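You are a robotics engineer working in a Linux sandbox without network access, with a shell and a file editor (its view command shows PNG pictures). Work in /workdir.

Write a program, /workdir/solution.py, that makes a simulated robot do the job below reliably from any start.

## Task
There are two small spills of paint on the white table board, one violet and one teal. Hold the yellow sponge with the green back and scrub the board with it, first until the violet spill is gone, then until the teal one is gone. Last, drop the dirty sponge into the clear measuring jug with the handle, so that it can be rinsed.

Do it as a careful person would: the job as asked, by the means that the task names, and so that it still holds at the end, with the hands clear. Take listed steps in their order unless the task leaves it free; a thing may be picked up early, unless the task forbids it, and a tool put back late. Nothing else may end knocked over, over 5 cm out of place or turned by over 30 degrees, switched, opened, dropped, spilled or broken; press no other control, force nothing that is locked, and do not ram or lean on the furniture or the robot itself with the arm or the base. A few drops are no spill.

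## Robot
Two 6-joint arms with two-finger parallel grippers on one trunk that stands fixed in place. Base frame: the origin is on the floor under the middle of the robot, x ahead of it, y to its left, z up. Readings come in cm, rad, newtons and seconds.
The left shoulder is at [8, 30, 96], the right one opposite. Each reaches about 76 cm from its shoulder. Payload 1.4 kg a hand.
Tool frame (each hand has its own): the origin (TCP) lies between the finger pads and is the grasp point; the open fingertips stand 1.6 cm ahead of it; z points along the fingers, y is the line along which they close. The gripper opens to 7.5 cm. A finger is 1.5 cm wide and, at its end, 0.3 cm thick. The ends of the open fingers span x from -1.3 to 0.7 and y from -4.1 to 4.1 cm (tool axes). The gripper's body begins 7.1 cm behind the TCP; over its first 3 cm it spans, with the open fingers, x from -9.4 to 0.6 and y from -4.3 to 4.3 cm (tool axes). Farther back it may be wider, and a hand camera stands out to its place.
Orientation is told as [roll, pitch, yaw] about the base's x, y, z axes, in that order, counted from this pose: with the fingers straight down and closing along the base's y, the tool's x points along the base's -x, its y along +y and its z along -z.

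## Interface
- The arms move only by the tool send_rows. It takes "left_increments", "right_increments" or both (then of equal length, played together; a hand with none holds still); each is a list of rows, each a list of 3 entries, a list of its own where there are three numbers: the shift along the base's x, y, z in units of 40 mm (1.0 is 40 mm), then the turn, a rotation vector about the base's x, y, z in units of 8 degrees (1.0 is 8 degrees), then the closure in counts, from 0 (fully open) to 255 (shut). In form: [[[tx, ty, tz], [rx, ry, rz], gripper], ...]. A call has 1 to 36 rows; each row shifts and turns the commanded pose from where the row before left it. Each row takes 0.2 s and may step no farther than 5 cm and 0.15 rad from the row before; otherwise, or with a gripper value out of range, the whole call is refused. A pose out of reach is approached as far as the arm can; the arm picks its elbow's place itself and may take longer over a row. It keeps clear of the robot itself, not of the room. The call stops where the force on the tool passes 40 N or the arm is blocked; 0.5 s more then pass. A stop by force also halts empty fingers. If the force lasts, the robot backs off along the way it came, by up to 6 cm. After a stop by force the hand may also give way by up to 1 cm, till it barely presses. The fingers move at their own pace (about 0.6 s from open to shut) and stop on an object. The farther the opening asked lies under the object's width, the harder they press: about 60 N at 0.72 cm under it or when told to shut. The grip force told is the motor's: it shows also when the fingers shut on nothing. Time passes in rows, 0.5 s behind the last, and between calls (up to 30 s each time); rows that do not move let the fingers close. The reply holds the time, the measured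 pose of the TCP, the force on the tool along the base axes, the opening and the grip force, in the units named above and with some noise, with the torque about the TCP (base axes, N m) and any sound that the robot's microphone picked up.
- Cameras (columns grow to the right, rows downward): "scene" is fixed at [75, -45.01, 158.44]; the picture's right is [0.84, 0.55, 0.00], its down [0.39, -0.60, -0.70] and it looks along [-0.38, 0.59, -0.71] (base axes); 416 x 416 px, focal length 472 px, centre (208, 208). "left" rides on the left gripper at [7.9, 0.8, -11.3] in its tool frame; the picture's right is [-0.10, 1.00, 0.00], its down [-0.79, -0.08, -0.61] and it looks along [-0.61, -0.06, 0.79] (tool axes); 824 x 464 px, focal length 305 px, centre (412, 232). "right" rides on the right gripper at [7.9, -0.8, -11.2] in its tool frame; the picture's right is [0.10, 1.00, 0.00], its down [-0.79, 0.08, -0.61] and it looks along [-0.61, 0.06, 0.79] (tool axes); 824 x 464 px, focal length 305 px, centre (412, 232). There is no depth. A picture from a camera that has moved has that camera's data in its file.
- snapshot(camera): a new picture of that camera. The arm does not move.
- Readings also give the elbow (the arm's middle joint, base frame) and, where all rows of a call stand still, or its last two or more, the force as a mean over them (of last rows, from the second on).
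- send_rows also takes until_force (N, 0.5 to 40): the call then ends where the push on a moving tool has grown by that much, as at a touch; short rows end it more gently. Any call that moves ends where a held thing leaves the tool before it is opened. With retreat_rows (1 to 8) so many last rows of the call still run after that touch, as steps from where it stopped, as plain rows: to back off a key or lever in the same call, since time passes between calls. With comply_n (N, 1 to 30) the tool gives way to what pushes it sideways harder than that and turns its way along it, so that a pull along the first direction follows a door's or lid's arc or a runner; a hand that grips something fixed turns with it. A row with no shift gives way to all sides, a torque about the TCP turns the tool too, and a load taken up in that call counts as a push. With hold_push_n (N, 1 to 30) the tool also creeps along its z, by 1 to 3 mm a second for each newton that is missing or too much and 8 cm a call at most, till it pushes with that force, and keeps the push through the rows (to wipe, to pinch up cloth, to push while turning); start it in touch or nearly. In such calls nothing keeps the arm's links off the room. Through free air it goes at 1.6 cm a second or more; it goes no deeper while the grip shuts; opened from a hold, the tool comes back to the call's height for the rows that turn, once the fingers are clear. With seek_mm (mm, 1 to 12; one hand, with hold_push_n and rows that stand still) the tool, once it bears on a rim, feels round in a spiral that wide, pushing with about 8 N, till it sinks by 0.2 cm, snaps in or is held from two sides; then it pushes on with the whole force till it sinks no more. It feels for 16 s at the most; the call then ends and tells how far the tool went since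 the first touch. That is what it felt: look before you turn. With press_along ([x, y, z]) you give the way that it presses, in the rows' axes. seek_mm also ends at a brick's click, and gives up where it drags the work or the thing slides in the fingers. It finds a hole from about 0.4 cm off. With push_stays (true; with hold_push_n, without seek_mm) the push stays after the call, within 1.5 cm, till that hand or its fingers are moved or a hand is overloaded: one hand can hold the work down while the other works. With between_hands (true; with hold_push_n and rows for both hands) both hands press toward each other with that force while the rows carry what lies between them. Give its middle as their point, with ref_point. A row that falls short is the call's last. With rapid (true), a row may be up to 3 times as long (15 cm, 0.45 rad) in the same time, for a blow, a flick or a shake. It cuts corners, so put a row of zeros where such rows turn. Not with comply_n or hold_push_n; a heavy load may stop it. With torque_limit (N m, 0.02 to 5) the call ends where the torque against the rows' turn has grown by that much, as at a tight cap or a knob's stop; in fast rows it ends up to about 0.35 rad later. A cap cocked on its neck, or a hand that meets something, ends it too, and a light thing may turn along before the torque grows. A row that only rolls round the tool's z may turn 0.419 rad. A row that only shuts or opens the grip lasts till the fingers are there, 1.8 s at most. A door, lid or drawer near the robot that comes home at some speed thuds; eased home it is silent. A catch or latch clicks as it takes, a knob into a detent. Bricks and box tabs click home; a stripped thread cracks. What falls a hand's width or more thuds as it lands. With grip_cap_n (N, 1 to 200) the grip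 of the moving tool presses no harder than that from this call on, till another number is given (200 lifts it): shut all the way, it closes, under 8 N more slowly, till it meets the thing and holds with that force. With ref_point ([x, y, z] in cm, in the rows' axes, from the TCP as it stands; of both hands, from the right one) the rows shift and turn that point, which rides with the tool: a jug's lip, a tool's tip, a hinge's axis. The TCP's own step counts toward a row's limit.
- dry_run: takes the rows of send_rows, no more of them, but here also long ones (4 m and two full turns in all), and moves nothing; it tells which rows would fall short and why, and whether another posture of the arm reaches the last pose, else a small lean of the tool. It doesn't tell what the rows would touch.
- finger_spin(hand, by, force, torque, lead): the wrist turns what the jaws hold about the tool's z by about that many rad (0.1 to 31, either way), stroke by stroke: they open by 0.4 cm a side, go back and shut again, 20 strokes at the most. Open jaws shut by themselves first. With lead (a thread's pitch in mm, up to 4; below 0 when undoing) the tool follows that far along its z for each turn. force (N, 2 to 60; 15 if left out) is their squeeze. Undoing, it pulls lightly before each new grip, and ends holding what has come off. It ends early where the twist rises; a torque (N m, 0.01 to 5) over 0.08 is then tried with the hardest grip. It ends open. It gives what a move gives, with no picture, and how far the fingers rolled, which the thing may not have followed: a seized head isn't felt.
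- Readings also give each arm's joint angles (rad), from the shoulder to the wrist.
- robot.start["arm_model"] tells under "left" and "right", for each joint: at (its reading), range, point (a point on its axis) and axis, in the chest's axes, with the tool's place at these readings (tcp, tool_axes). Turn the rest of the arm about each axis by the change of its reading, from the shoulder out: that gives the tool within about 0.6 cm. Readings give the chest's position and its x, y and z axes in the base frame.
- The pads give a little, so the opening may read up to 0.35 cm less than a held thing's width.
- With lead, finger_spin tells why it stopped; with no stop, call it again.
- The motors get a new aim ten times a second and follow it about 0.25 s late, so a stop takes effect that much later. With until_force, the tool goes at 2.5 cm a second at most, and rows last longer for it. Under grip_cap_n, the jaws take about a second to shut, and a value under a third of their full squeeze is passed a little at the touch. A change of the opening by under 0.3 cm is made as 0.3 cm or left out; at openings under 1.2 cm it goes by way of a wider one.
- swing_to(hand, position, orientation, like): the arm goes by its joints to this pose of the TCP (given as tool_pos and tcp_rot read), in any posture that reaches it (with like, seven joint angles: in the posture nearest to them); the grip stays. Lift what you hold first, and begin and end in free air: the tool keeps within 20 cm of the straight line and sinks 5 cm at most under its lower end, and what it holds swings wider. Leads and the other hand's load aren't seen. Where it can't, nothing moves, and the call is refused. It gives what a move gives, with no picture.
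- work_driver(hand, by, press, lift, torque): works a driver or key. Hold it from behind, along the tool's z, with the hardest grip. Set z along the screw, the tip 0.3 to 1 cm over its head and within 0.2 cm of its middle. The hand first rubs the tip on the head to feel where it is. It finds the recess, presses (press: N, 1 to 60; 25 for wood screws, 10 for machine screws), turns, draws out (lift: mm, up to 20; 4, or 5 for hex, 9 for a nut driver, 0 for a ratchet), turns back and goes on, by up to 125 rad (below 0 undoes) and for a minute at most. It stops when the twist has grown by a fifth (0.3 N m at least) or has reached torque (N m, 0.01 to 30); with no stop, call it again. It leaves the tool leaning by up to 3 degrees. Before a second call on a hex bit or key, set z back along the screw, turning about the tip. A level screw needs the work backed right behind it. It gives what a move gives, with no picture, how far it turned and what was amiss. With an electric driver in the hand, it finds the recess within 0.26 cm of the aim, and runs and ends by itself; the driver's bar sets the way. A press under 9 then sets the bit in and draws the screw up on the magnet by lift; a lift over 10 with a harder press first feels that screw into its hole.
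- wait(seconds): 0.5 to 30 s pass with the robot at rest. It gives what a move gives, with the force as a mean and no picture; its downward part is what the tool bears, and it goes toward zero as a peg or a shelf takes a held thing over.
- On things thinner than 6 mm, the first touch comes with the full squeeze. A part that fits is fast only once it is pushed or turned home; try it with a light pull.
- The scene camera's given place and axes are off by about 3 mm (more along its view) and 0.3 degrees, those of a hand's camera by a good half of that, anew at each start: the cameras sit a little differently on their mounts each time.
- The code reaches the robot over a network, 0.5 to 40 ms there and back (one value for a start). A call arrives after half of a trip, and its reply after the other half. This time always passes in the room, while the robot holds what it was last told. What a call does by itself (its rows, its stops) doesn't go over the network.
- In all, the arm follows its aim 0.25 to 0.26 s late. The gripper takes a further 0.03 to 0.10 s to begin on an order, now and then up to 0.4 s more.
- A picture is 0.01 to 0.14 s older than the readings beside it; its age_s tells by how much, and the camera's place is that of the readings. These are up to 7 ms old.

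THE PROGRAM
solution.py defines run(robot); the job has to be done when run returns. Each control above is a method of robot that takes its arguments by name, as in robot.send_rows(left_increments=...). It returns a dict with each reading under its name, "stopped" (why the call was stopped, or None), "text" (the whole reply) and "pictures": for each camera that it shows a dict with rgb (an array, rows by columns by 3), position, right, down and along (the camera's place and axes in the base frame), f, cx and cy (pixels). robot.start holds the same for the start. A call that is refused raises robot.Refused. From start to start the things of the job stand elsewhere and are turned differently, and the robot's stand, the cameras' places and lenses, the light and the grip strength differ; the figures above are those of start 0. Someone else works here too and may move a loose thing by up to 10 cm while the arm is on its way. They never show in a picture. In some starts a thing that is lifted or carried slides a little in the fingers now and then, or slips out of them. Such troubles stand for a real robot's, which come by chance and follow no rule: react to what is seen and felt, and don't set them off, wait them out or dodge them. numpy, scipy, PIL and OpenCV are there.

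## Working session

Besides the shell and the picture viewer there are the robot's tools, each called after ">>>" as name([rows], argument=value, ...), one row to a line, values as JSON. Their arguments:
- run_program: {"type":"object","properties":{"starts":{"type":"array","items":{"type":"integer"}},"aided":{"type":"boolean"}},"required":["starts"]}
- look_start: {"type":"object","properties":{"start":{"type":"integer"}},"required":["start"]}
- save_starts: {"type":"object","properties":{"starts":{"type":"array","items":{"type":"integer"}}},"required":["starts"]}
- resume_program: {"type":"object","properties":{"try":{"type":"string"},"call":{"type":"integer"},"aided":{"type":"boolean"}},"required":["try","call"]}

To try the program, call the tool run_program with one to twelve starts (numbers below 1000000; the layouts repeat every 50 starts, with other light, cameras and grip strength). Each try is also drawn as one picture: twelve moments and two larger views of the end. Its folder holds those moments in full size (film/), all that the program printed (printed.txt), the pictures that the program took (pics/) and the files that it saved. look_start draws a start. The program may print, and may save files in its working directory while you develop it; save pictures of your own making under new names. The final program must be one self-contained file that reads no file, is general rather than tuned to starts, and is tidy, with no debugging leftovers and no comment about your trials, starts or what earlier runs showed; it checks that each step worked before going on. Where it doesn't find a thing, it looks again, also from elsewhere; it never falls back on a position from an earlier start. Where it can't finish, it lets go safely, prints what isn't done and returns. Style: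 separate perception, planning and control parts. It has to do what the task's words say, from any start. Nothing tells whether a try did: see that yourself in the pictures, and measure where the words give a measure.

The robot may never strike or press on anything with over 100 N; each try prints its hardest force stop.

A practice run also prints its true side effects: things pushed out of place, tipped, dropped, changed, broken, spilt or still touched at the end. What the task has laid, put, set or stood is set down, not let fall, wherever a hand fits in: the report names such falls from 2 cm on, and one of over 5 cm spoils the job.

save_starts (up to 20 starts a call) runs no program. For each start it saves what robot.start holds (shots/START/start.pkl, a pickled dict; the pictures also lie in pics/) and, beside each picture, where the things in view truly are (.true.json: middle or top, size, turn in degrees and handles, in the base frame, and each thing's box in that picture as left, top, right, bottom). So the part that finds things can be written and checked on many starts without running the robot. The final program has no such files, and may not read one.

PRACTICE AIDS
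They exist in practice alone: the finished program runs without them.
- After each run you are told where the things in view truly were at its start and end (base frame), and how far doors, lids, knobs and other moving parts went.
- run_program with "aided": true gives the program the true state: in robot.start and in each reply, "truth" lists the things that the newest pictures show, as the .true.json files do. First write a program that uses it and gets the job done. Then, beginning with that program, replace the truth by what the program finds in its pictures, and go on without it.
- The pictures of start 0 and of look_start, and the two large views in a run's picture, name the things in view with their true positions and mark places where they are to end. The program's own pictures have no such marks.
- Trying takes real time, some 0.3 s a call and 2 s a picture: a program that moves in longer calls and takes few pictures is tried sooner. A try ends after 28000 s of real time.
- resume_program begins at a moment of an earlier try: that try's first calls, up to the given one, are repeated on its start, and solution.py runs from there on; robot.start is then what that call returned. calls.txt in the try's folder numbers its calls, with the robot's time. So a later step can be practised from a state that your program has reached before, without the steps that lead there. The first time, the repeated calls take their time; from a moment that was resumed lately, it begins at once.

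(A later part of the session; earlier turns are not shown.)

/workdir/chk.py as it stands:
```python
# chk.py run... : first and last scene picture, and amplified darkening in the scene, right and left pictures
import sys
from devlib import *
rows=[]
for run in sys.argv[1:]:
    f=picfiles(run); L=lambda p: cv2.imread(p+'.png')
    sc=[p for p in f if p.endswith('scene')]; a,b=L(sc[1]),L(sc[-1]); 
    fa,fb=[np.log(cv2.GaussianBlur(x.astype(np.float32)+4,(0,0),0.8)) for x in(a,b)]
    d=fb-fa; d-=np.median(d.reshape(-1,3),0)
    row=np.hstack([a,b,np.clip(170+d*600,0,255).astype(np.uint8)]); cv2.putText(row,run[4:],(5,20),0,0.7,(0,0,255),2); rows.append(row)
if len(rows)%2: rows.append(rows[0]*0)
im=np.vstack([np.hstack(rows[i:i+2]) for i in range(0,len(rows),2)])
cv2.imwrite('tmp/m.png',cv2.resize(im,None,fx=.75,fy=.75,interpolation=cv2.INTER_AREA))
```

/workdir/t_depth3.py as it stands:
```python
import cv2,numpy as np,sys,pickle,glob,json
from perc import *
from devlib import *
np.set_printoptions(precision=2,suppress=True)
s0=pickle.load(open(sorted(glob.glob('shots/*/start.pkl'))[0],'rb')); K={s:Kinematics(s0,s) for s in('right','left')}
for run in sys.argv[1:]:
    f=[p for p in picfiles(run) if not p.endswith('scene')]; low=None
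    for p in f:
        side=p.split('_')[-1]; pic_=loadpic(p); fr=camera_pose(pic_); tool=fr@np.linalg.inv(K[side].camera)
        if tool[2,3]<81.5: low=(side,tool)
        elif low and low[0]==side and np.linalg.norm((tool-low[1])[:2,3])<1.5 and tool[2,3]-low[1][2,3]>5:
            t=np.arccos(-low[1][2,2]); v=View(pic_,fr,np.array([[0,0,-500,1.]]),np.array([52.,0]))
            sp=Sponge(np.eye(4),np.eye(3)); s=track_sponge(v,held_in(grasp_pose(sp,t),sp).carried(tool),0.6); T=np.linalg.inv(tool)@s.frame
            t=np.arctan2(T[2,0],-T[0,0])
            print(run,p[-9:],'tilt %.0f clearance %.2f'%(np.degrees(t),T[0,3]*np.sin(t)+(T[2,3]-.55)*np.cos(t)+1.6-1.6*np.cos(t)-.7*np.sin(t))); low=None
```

>>> run_program(starts=[51001,62303,73405,84508,95610,106711,117812,128914,140015,151117,162219,173323])

```text
start 51001: the program ran to its end; ended at 196 s after 128 calls; force stops 0; side effects: none; picture: runs/038_start51001/film.png
truly, at the start (base frame, cm): sponge middle [50.3, -13.9, 77.6]; measuring jug middle [58.0, 9.7, 83.2], turned -44.0 degrees; wet bloom painting middle [35.0, 60.0, 83.6], turned -70.0 degrees; paint tray middle [30.0, 58.4, 81.1], turned to 0.0 degrees (shut 0.0, open 360.0); cream grip mat middle [33.8, 57.9, 76.2], turned -35.0 degrees; paper towel middle [72.3, 30.5, 76.0], its own corners [[52.6, 29.0, 76.1], [73.9, 10.8, 76.0], [92.0, 32.1, 76.0], [70.8, 50.2, 76.1]], 100% lying open; spirit level middle [73.9, -19.4, 78.6], turned -45.0 degrees
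truly, at the end (base frame, cm): sponge middle [57.7, 10.5, 81.1]; measuring jug middle [58.0, 9.7, 83.2], turned -44.0 degrees; wet bloom painting middle [35.0, 60.0, 83.6], turned -70.0 degrees; paint tray middle [30.0, 58.4, 81.1], turned to 0.0 degrees (shut 0.0, open 360.0); cream grip mat middle [33.8, 57.9, 76.2], turned -35.0 degrees
truly, parts that move: paint tray turns from 0 (shut) to 360 (open) degrees: 0 at the start, 0 to 0 on the way, 0 at the end; dial turns from 0 (shut) to 355 (open) degrees: 0 at the start, 0 to 0 on the way, 0 at the end; medium pump slides from 0 (shut) to 13 (open) mm: -0 at the start, -0 to -0 on the way, -0 at the end; gas knob of the torch turns from 0 (shut) to 90 (open) degrees: 0 at the start, 0 to 0 on the way, 0 at the end; igniter of the torch slides from 0 (shut) to 4 (open) mm: -0 at the start, -0 to -0 on the way, -0 at the end; spray cleaner trigger turns from 0 (shut) to 20 (open) degrees: -0 at the start, -0 to -0 on the way, -0 at the end
Both spills are gone and the sponge is in the jug.

start 62303: the program ran to its end; ended at 263 s after 161 calls; force stops 0; side effects: none; picture: runs/038_start62303/film.png
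truly, at the start (base frame, cm): sponge middle [40.9, -9.7, 77.6]; measuring jug middle [48.0, 21.5, 83.2], turned -77.0 degrees; spirit level middle [70.4, -8.8, 78.6], turned -45.0 degrees; paint tray middle [26.5, 69.0, 81.1], turned to 0.0 degrees (shut 0.0, open 360.0); cream grip mat middle [30.3, 68.5, 76.2], turned -35.0 degrees; paper towel middle [68.8, 41.1, 76.0], its own corners [[49.1, 39.6, 76.1], [70.3, 21.4, 76.0], [88.4, 42.7, 76.0], [67.2, 60.8, 76.1]], 100% lying open
truly, at the end (base frame, cm): sponge middle [47.7, 23.5, 81.1]; measuring jug middle [48.0, 21.5, 83.2], turned -77.0 degrees; wet bloom painting middle [31.5, 70.6, 83.6], turned -70.0 degrees; paint tray middle [26.5, 69.0, 81.1], turned to 0.0 degrees (shut 0.0, open 360.0); cream grip mat middle [30.3, 68.5, 76.2], turned -35.0 degrees
truly, parts that move: paint tray turns from 0 (shut) to 360 (open) degrees: 0 at the start, 0 to 0 on the way, 0 at the end; dial turns from 0 (shut) to 355 (open) degrees: 0 at the start, 0 to 0 on the way, 0 at the end; medium pump slides from 0 (shut) to 13 (open) mm: -0 at the start, -0 to -0 on the way, -0 at the end; gas knob of the torch turns from 0 (shut) to 90 (open) degrees: 0 at the start, 0 to 0 on the way, 0 at the end; igniter of the torch slides from 0 (shut) to 4 (open) mm: -0 at the start, -0 to -0 on the way, -0 at the end
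Both spills are gone and the sponge is in the jug.

start 73405: the program ran to its end; ended at 217 s after 142 calls; force stops 0; side effects: none; picture: runs/038_start73405/film.png
truly, at the start (base frame, cm): sponge middle [52.5, -8.6, 77.6]; measuring jug middle [49.7, 18.5, 83.2], turned 67.0 degrees; paper towel middle [72.3, 37.6, 76.0], its own corners [[52.6, 36.0, 76.1], [73.9, 17.9, 76.0], [92.0, 39.1, 76.0], [70.8, 57.2, 76.1]], 100% lying open; paint tray middle [30.0, 65.5, 81.1], turned to 0.0 degrees (shut 0.0, open 360.0); cream grip mat middle [33.8, 65.0, 76.2], turned -35.0 degrees; spirit level middle [73.9, -12.4, 78.6], turned -45.0 degrees
truly, at the end (base frame, cm): sponge middle [49.1, 17.8, 81.1]; measuring jug middle [49.7, 18.5, 83.2], turned 67.0 degrees; wet bloom painting middle [35.0, 67.0, 83.6], turned -70.0 degrees; paint tray middle [30.0, 65.5, 81.1], turned to 0.0 degrees (shut 0.0, open 360.0); turntable middle [29.9, 65.1, 77.9], turned -45.0 degrees; cream grip mat middle [33.8, 65.0, 76.2], turned -35.0 degrees
truly, parts that move: paint tray turns from 0 (shut) to 360 (open) degrees: 0 at the start, 0 to 0 on the way, 0 at the end; dial turns from 0 (shut) to 355 (open) degrees: 0 at the start, 0 to 0 on the way, 0 at the end; medium pump slides from 0 (shut) to 13 (open) mm: -0 at the start, -0 to -0 on the way, -0 at the end; gas knob of the torch turns from 0 (shut) to 90 (open) degrees: 0 at the start, 0 to 0 on the way, 0 at the end; igniter of the torch slides from 0 (shut) to 4 (open) mm: -0 at the start, -0 to -0 on the way, -0 at the end
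Both spills are gone and the sponge is in the jug.

start 84508: the program ran to its end; ended at 196 s after 129 calls; force stops 0; side effects: none; picture: runs/038_start84508/film.png
truly, at the start (base frame, cm): sponge middle [49.4, -19.6, 77.6]; measuring jug middle [57.2, 10.5, 83.2], turned -58.0 degrees; paint tray middle [33.6, 61.9, 81.1], turned to 0.0 degrees (shut 0.0, open 360.0); cream grip mat middle [37.3, 61.4, 76.2], turned -35.0 degrees; wet bloom painting middle [38.5, 63.5, 83.6], turned -70.0 degrees; paper towel middle [75.8, 34.0, 76.0], its own corners [[56.2, 32.5, 76.1], [77.4, 14.4, 76.0], [95.5, 35.6, 76.0], [74.3, 53.7, 76.1]], 100% lying open; spirit level middle [77.4, -15.9, 78.6], turned -45.0 degrees
truly, at the end (base frame, cm): sponge middle [56.6, 11.8, 80.9]; measuring jug middle [57.2, 10.5, 83.2], turned -58.0 degrees; paint tray middle [33.6, 61.9, 81.1], turned to 0.0 degrees (shut 0.0, open 360.0); wet bloom painting middle [38.5, 63.5, 83.6], turned -70.0 degrees; turntable middle [33.4, 61.6, 77.9], turned -45.0 degrees; cream grip mat middle [37.3, 61.4, 76.2], turned -35.0 degrees
truly, parts that move: paint tray turns from 0 (shut) to 360 (open) degrees: 0 at the start, 0 to 0 on the way, 0 at the end; dial turns from 0 (shut) to 355 (open) degrees: 0 at the start, 0 to 0 on the way, 0 at the end; medium pump slides from 0 (shut) to 13 (open) mm: -0 at the start, -0 to -0 on the way, -0 at the end; gas knob of the torch turns from 0 (shut) to 90 (open) degrees: 0 at the start, 0 to 0 on the way, 0 at the end; igniter of the torch slides from 0 (shut) to 4 (open) mm: -0 at the start, -0 to -0 on the way, -0 at the end
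Both spills are gone and the sponge is in the jug.

start 95610: the program ran to its end; ended at 212 s after 143 calls; force stops 0; side effects: none; picture: runs/038_start95610/film.png
truly, at the start (base frame, cm): sponge middle [45.0, -10.1, 77.6]; measuring jug middle [57.0, 21.9, 83.2], turned 79.0 degrees; paper towel middle [72.3, 44.7, 76.0], its own corners [[52.6, 43.1, 76.1], [73.9, 25.0, 76.0], [92.0, 46.2, 76.0], [70.8, 64.3, 76.1]], 100% lying open; spirit level middle [73.9, -5.3, 78.6], turned -45.0 degrees; dial middle [82.0, 21.2, 80.8], turned to 0.0 degrees (shut 0.0, open 355.0); cream grip mat middle [33.8, 72.0, 76.2], turned -35.0 degrees; paint tray middle [30.0, 72.5, 81.1], turned to 0.0 degrees (shut 0.0, open 360.0); timer middle [82.0, 21.2, 77.7], turned -45.0 degrees
truly, at the end (base frame, cm): sponge middle [57.5, 21.3, 81.3]; measuring jug middle [57.0, 21.9, 83.2], turned 79.0 degrees; paint tray middle [30.0, 72.5, 81.1], turned to 0.0 degrees (shut 0.0, open 360.0); wet bloom painting middle [35.0, 74.1, 83.6], turned -70.0 degrees; turntable middle [29.9, 72.2, 77.9], turned -45.0 degrees; cream grip mat middle [33.8, 72.0, 76.2], turned -35.0 degrees
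truly, parts that move: dial turns from 0 (shut) to 355 (open) degrees: 0 at the start, 0 to 0 on the way, 0 at the end; paint tray turns from 0 (shut) to 360 (open) degrees: 0 at the start, 0 to 0 on the way, 0 at the end; blower switch slides from 0 (shut) to 14 (open) mm: 0 at the start, 0 to 0 on the way, 0 at the end; medium pump slides from 0 (shut) to 13 (open) mm: -0 at the start, -0 to -0 on the way, -0 at the end; gas knob of the torch turns from 0 (shut) to 90 (open) degrees: 0 at the start, 0 to 0 on the way, 0 at the end; igniter of the torch slides from 0 (shut) to 4 (open) mm: -0 at the start, -0 to -0 on the way, -0 at the end; spray cleaner trigger turns from 0 (shut) to 20 (open) degrees: -0 at the start, -0 to -0 on the way, -0 at the end
Both spills are gone and the sponge is in the jug.

start 106711: the program ran to its end; ended at 208 s after 135 calls; force stops 0; side effects: none; picture: runs/038_start106711/film.png
truly, at the start (base frame, cm): sponge middle [50.0, -12.4, 77.6]; measuring jug middle [57.5, 16.4, 83.2], turned 44.0 degrees; paint tray middle [37.1, 65.5, 81.1], turned to 0.0 degrees (shut 0.0, open 360.0); cream grip mat middle [40.9, 65.0, 76.2], turned -35.0 degrees; paper towel middle [79.4, 37.6, 76.0], its own corners [[59.7, 36.0, 76.1], [80.9, 17.9, 76.0], [99.0, 39.1, 76.0], [77.8, 57.2, 76.1]], 100% lying open
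truly, at the end (base frame, cm): sponge middle [55.0, 14.1, 81.1]; measuring jug middle [57.5, 16.4, 83.2], turned 44.0 degrees; paint tray middle [37.1, 65.5, 81.1], turned to 0.0 degrees (shut 0.0, open 360.0); wet bloom painting middle [42.1, 67.0, 83.6], turned -70.0 degrees; turntable middle [37.0, 65.1, 77.9], turned -45.0 degrees; cream grip mat middle [40.9, 65.0, 76.2], turned -35.0 degrees
truly, parts that move: paint tray turns from 0 (shut) to 360 (open) degrees: 0 at the start, 0 to 0 on the way, 0 at the end; dial turns from 0 (shut) to 355 (open) degrees: 0 at the start, 0 to 0 on the way, 0 at the end; medium pump slides from 0 (shut) to 13 (open) mm: -0 at the start, -0 to -0 on the way, -0 at the end; gas knob of the torch turns from 0 (shut) to 90 (open) degrees: 0 at the start, 0 to 0 on the way, 0 at the end; igniter of the torch slides from 0 (shut) to 4 (open) mm: -0 at the start, -0 to -0 on the way, -0 at the end
Both spills are gone and the sponge is in the jug.

start 117812: the program ran to its end; ended at 200 s after 128 calls; force stops 0; side effects: none; picture: runs/038_start117812/film.png
truly, at the start (base frame, cm): sponge middle [37.5, -3.5, 77.6]; measuring jug middle [53.6, 24.1, 83.2], turned 48.0 degrees; paper towel middle [72.3, 44.7, 76.0], its own corners [[52.6, 43.1, 76.1], [73.9, 25.0, 76.0], [92.0, 46.2, 76.0], [70.8, 64.3, 76.1]], 100% lying open; spirit level middle [73.9, -5.3, 78.6], turned -45.0 degrees; dial middle [82.0, 21.2, 80.8], turned to 0.0 degrees (shut 0.0, open 355.0); cream grip mat middle [33.8, 72.0, 76.2], turned -35.0 degrees; paint tray middle [30.0, 72.5, 81.1], turned to 0.0 degrees (shut 0.0, open 360.0); wet bloom painting middle [35.0, 74.1, 83.6], turned -70.0 degrees; timer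 middle [82.0, 21.2, 77.7], turned -45.0 degrees
truly, at the end (base frame, cm): sponge middle [52.3, 23.5, 81.1]; measuring jug middle [53.6, 24.1, 83.2], turned 49.0 degrees; paint tray middle [30.0, 72.5, 81.1], turned to 0.0 degrees (shut 0.0, open 360.0); wet bloom painting middle [35.0, 74.1, 83.6], turned -70.0 degrees; cream grip mat middle [33.8, 72.0, 76.2], turned -35.0 degrees
truly, parts that move: dial turns from 0 (shut) to 355 (open) degrees: 0 at the start, 0 to 0 on the way, 0 at the end; paint tray turns from 0 (shut) to 360 (open) degrees: 0 at the start, 0 to 0 on the way, 0 at the end; medium pump slides from 0 (shut) to 13 (open) mm: -0 at the start, -0 to -0 on the way, -0 at the end; gas knob of the torch turns from 0 (shut) to 90 (open) degrees: 0 at the start, 0 to 0 on the way, 0 at the end; igniter of the torch slides from 0 (shut) to 4 (open) mm: -0 at the start, -0 to -0 on the way, -0 at the end
Both spills are gone and the sponge is in the jug.

start 128914: the program ran to its end; ended at 208 s after 142 calls; force stops 0; side effects: none; picture: runs/038_start128914/film.png
truly, at the start (base frame, cm): sponge middle [47.7, -3.7, 77.6]; measuring jug middle [60.9, 16.0, 83.2], turned 149.0 degrees; paper towel middle [68.8, 41.1, 76.0], its own corners [[49.1, 39.6, 76.1], [70.3, 21.4, 76.0], [88.4, 42.7, 76.0], [67.2, 60.8, 76.1]], 100% lying open; spirit level middle [70.4, -8.8, 78.6], turned -45.0 degrees; cream grip mat middle [30.3, 68.5, 76.2], turned -35.0 degrees; wet bloom painting middle [31.5, 70.6, 83.6], turned -70.0 degrees; dial middle [78.5, 17.7, 80.8], turned to 0.0 degrees (shut 0.0, open 355.0); paint tray middle [26.5, 69.0, 81.1], turned to 0.0 degrees (shut 0.0, open 360.0); timer middle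 [78.5, 17.7, 77.7], turned -45.0 degrees
truly, at the end (base frame, cm): sponge middle [61.9, 16.0, 81.1]; measuring jug middle [60.9, 16.0, 83.2], turned 149.0 degrees; wet bloom painting middle [31.5, 70.6, 83.6], turned -70.0 degrees; paint tray middle [26.5, 69.0, 81.1], turned to 0.0 degrees (shut 0.0, open 360.0); cream grip mat middle [30.3, 68.5, 76.2], turned -35.0 degrees
truly, parts that move: dial turns from 0 (shut) to 355 (open) degrees: 0 at the start, 0 to 0 on the way, 0 at the end; paint tray turns from 0 (shut) to 360 (open) degrees: 0 at the start, 0 to 0 on the way, 0 at the end; medium pump slides from 0 (shut) to 13 (open) mm: -0 at the start, -0 to -0 on the way, -0 at the end; gas knob of the torch turns from 0 (shut) to 90 (open) degrees: 0 at the start, 0 to 0 on the way, 0 at the end; igniter of the torch slides from 0 (shut) to 4 (open) mm: -0 at the start, -0 to -0 on the way, -0 at the end; spray cleaner trigger turns from 0 (shut) to 20 (open) degrees: -0 at the start, -0 to -0 on the way, -0 at the end
Both spills are gone and the sponge is in the jug.

start 140015: the program ran to its end; ended at 194 s after 126 calls; force stops 0; side effects: none; picture: runs/038_start140015/film.png
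truly, at the start (base frame, cm): sponge middle [46.8, -8.1, 77.6]; measuring jug middle [55.5, 21.2, 83.2], turned 127.0 degrees; paper towel middle [68.8, 41.1, 76.0], its own corners [[49.1, 39.6, 76.1], [70.3, 21.4, 76.0], [88.4, 42.7, 76.0], [67.2, 60.8, 76.1]], 100% lying open; spirit level middle [70.4, -8.8, 78.6], turned -45.0 degrees; cream grip mat middle [30.3, 68.5, 76.2], turned -35.0 degrees; paint tray middle [26.5, 69.0, 81.1], turned to 0.0 degrees (shut 0.0, open 360.0); dial middle [78.5, 17.7, 80.8], turned to 0.0 degrees (shut 0.0, open 355.0); timer middle [78.5, 17.7, 77.7], turned -45.0 degrees
truly, at the end (base frame, cm): sponge middle [56.2, 20.6, 81.0]; measuring jug middle [55.5, 21.2, 83.2], turned 128.0 degrees; wet bloom painting middle [31.5, 70.6, 83.6], turned -70.0 degrees; paint tray middle [26.5, 69.0, 81.1], turned to 0.0 degrees (shut 0.0, open 360.0); cream grip mat middle [30.3, 68.5, 76.2], turned -35.0 degrees
truly, parts that move: paint tray turns from 0 (shut) to 360 (open) degrees: 0 at the start, 0 to 0 on the way, 0 at the end; dial turns from 0 (shut) to 355 (open) degrees: 0 at the start, 0 to 0 on the way, 0 at the end; medium pump slides from 0 (shut) to 13 (open) mm: -0 at the start, -0 to -0 on the way, -0 at the end; gas knob of the torch turns from 0 (shut) to 90 (open) degrees: 0 at the start, 0 to 0 on the way, 0 at the end; igniter of the torch slides from 0 (shut) to 4 (open) mm: -0 at the start, -0 to -0 on the way, -0 at the end; spray cleaner trigger turns from 0 (shut) to 20 (open) degrees: -0 at the start, -0 to -0 on the way, -0 at the end
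Both spills are gone and the sponge is in the jug.

start 151117: the program ran to its end; ended at 207 s after 138 calls; force stops 0; side effects: none; picture: runs/038_start151117/film.png
truly, at the start (base frame, cm): sponge middle [47.5, -16.5, 77.6]; measuring jug middle [58.3, 19.1, 83.2], turned 138.0 degrees; paint tray middle [33.6, 61.9, 81.1], turned to 0.0 degrees (shut 0.0, open 360.0); wet bloom painting middle [38.5, 63.5, 83.6], turned -70.0 degrees; cream grip mat middle [37.3, 61.4, 76.2], turned -35.0 degrees; paper towel middle [75.8, 34.0, 76.0], its own corners [[56.2, 32.5, 76.1], [77.4, 14.4, 76.0], [95.5, 35.6, 76.0], [74.3, 53.7, 76.1]], 100% lying open; spirit level middle [77.4, -15.9, 78.6], turned -45.0 degrees
truly, at the end (base frame, cm): sponge middle [59.7, 18.3, 81.0]; measuring jug middle [58.3, 19.1, 83.2], turned 138.0 degrees; paint tray middle [33.6, 61.9, 81.1], turned to 0.0 degrees (shut 0.0, open 360.0); wet bloom painting middle [38.5, 63.5, 83.6], turned -70.0 degrees; turntable middle [33.4, 61.6, 77.9], turned -45.0 degrees; cream grip mat middle [37.3, 61.4, 76.2], turned -35.0 degrees
truly, parts that move: paint tray turns from 0 (shut) to 360 (open) degrees: 0 at the start, 0 to 0 on the way, 0 at the end; dial turns from 0 (shut) to 355 (open) degrees: 0 at the start, 0 to 0 on the way, 0 at the end; medium pump slides from 0 (shut) to 13 (open) mm: -0 at the start, -0 to -0 on the way, -0 at the end; gas knob of the torch turns from 0 (shut) to 90 (open) degrees: 0 at the start, 0 to 0 on the way, 0 at the end; spray cleaner trigger turns from 0 (shut) to 20 (open) degrees: -0 at the start, -0 to -0 on the way, -0 at the end; igniter of the torch slides from 0 (shut) to 4 (open) mm: -0 at the start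, -0 to -0 on the way, -0 at the end
Both spills are gone and the sponge is in the jug.

start 162219: the program ran to its end; ended at 200 s after 130 calls; force stops 0; side effects: none; picture: runs/038_start162219/film.png
truly, at the start (base frame, cm): sponge middle [46.5, -11.7, 77.6]; measuring jug middle [62.9, 16.0, 83.2], turned -40.0 degrees; paper towel middle [72.3, 37.6, 76.0], its own corners [[52.6, 36.0, 76.1], [73.9, 17.9, 76.0], [92.0, 39.1, 76.0], [70.8, 57.2, 76.1]], 100% lying open; paint tray middle [30.0, 65.5, 81.1], turned to 0.0 degrees (shut 0.0, open 360.0); cream grip mat middle [33.8, 65.0, 76.2], turned -35.0 degrees; spirit level middle [73.9, -12.4, 78.6], turned -45.0 degrees
truly, at the end (base frame, cm): sponge middle [62.1, 17.1, 80.9]; measuring jug middle [62.9, 16.0, 83.2], turned -40.0 degrees; wet bloom painting middle [35.0, 67.0, 83.6], turned -70.0 degrees; paint tray middle [30.0, 65.5, 81.1], turned to 0.0 degrees (shut 0.0, open 360.0); cream grip mat middle [33.8, 65.0, 76.2], turned -35.0 degrees
truly, parts that move: paint tray turns from 0 (shut) to 360 (open) degrees: 0 at the start, 0 to 0 on the way, 0 at the end; dial turns from 0 (shut) to 355 (open) degrees: 0 at the start, 0 to 0 on the way, 0 at the end; medium pump slides from 0 (shut) to 13 (open) mm: -0 at the start, -0 to -0 on the way, -0 at the end; gas knob of the torch turns from 0 (shut) to 90 (open) degrees: 0 at the start, 0 to 0 on the way, 0 at the end; igniter of the torch slides from 0 (shut) to 4 (open) mm: -0 at the start, -0 to -0 on the way, -0 at the end; spray cleaner trigger turns from 0 (shut) to 20 (open) degrees: -0 at the start, -0 to -0 on the way, -0 at the end
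Both spills are gone and the sponge is in the jug.

start 173323: the program ran to its end; ended at 202 s after 133 calls; force stops 0; side effects: none; picture: runs/038_start173323/film.png
truly, at the start (base frame, cm): sponge middle [41.7, -7.6, 77.6]; measuring jug middle [55.7, 18.0, 83.2], turned -141.0 degrees; paper towel middle [68.8, 41.1, 76.0], its own corners [[49.1, 39.6, 76.1], [70.3, 21.4, 76.0], [88.4, 42.7, 76.0], [67.2, 60.8, 76.1]], 100% lying open; spirit level middle [70.4, -8.8, 78.6], turned -45.0 degrees; dial middle [78.5, 17.7, 80.8], turned to 0.0 degrees (shut 0.0, open 355.0); cream grip mat middle [30.3, 68.5, 76.2], turned -35.0 degrees; paint tray middle [26.5, 69.0, 81.1], turned to 0.0 degrees (shut 0.0, open 360.0); timer middle [78.5, 17.7, 77.7], turned -45.0 degrees
truly, at the end (base frame, cm): sponge middle [55.9, 19.5, 81.1]; measuring jug middle [55.7, 18.0, 83.2], turned -141.0 degrees; wet bloom painting middle [31.5, 70.6, 83.6], turned -70.0 degrees; paint tray middle [26.5, 69.0, 81.1], turned to 0.0 degrees (shut 0.0, open 360.0); cream grip mat middle [30.3, 68.5, 76.2], turned -35.0 degrees
truly, parts that move: dial turns from 0 (shut) to 355 (open) degrees: 0 at the start, 0 to 0 on the way, 0 at the end; paint tray turns from 0 (shut) to 360 (open) degrees: 0 at the start, 0 to 0 on the way, 0 at the end; medium pump slides from 0 (shut) to 13 (open) mm: -0 at the start, -0 to -0 on the way, -0 at the end; gas knob of the torch turns from 0 (shut) to 90 (open) degrees: 0 at the start, 0 to 0 on the way, 0 at the end; igniter of the torch slides from 0 (shut) to 4 (open) mm: -0 at the start, -0 to -0 on the way, -0 at the end; spray cleaner trigger turns from 0 (shut) to 20 (open) degrees: -0 at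 the start, -0 to -0 on the way, -0 at the end
Both spills are gone and the sponge is in the jug.
```

```bash
cd /workdir; R=$(ls runs | grep -E '^038_'); python3 chk.py $(echo $R | cut -d' ' -f1-6); cp tmp/m.png tmp/m_a.png; python3 chk.py $(echo $R | cut -d' ' -f7-12); cp tmp/m.png tmp/m_b.png; python3 t_depth3.py $R; ls runs/038_start62303/pics/*.png | xargs -n1 basename | tr '\n' ' ' | cut -c300-; md5sum solution.py runs/038_start62303/solution.py
```

```text
038_start106711 057_right tilt 35 clearance 1.09
038_start117812 050_right tilt 21 clearance 1.39
038_start128914 059_right tilt 21 clearance 0.90
038_start140015 050_right tilt 22 clearance 1.10
038_start151117 060_right tilt 29 clearance 1.18
038_start162219 050_right tilt 21 clearance 1.13
038_start173323 055_right tilt 16 clearance 0.95
038_start51001 050_right tilt 22 clearance 1.32
038_start62303 054_right tilt 21 clearance 1.24
038_start73405 063_right tilt 21 clearance 0.89
038_start84508 055_right tilt 29 clearance 1.32
038_start95610 058_right tilt 21 clearance 1.47
.png 047_right.png 050_right.png 054_right.png 058_right.png 059_scene.png 060_left.png 062_right.png 063_scene.png 064_left.png 094_right.png 095_scene.png 096_left.png 098_right.png 099_scene.png 100_left.png 128_right.png 129_scene.png 130_left.png 133_right.png 134_scene.png 135_left.png 137_right.png 138_scene.png 139_left.png 165_right.png 166_scene.png 167_left.png 169_right.png 170_scene.png 171_left.png 173_right.png 174_scene.png 175_left.png 180_scene.png 181_left.png 185_scene.png 186_right.png 187_left.png 
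30c61525946fc09e544be50625edba12  solution.py
30c61525946fc09e544be50625edba12  runs/038_start62303/solution.py
```

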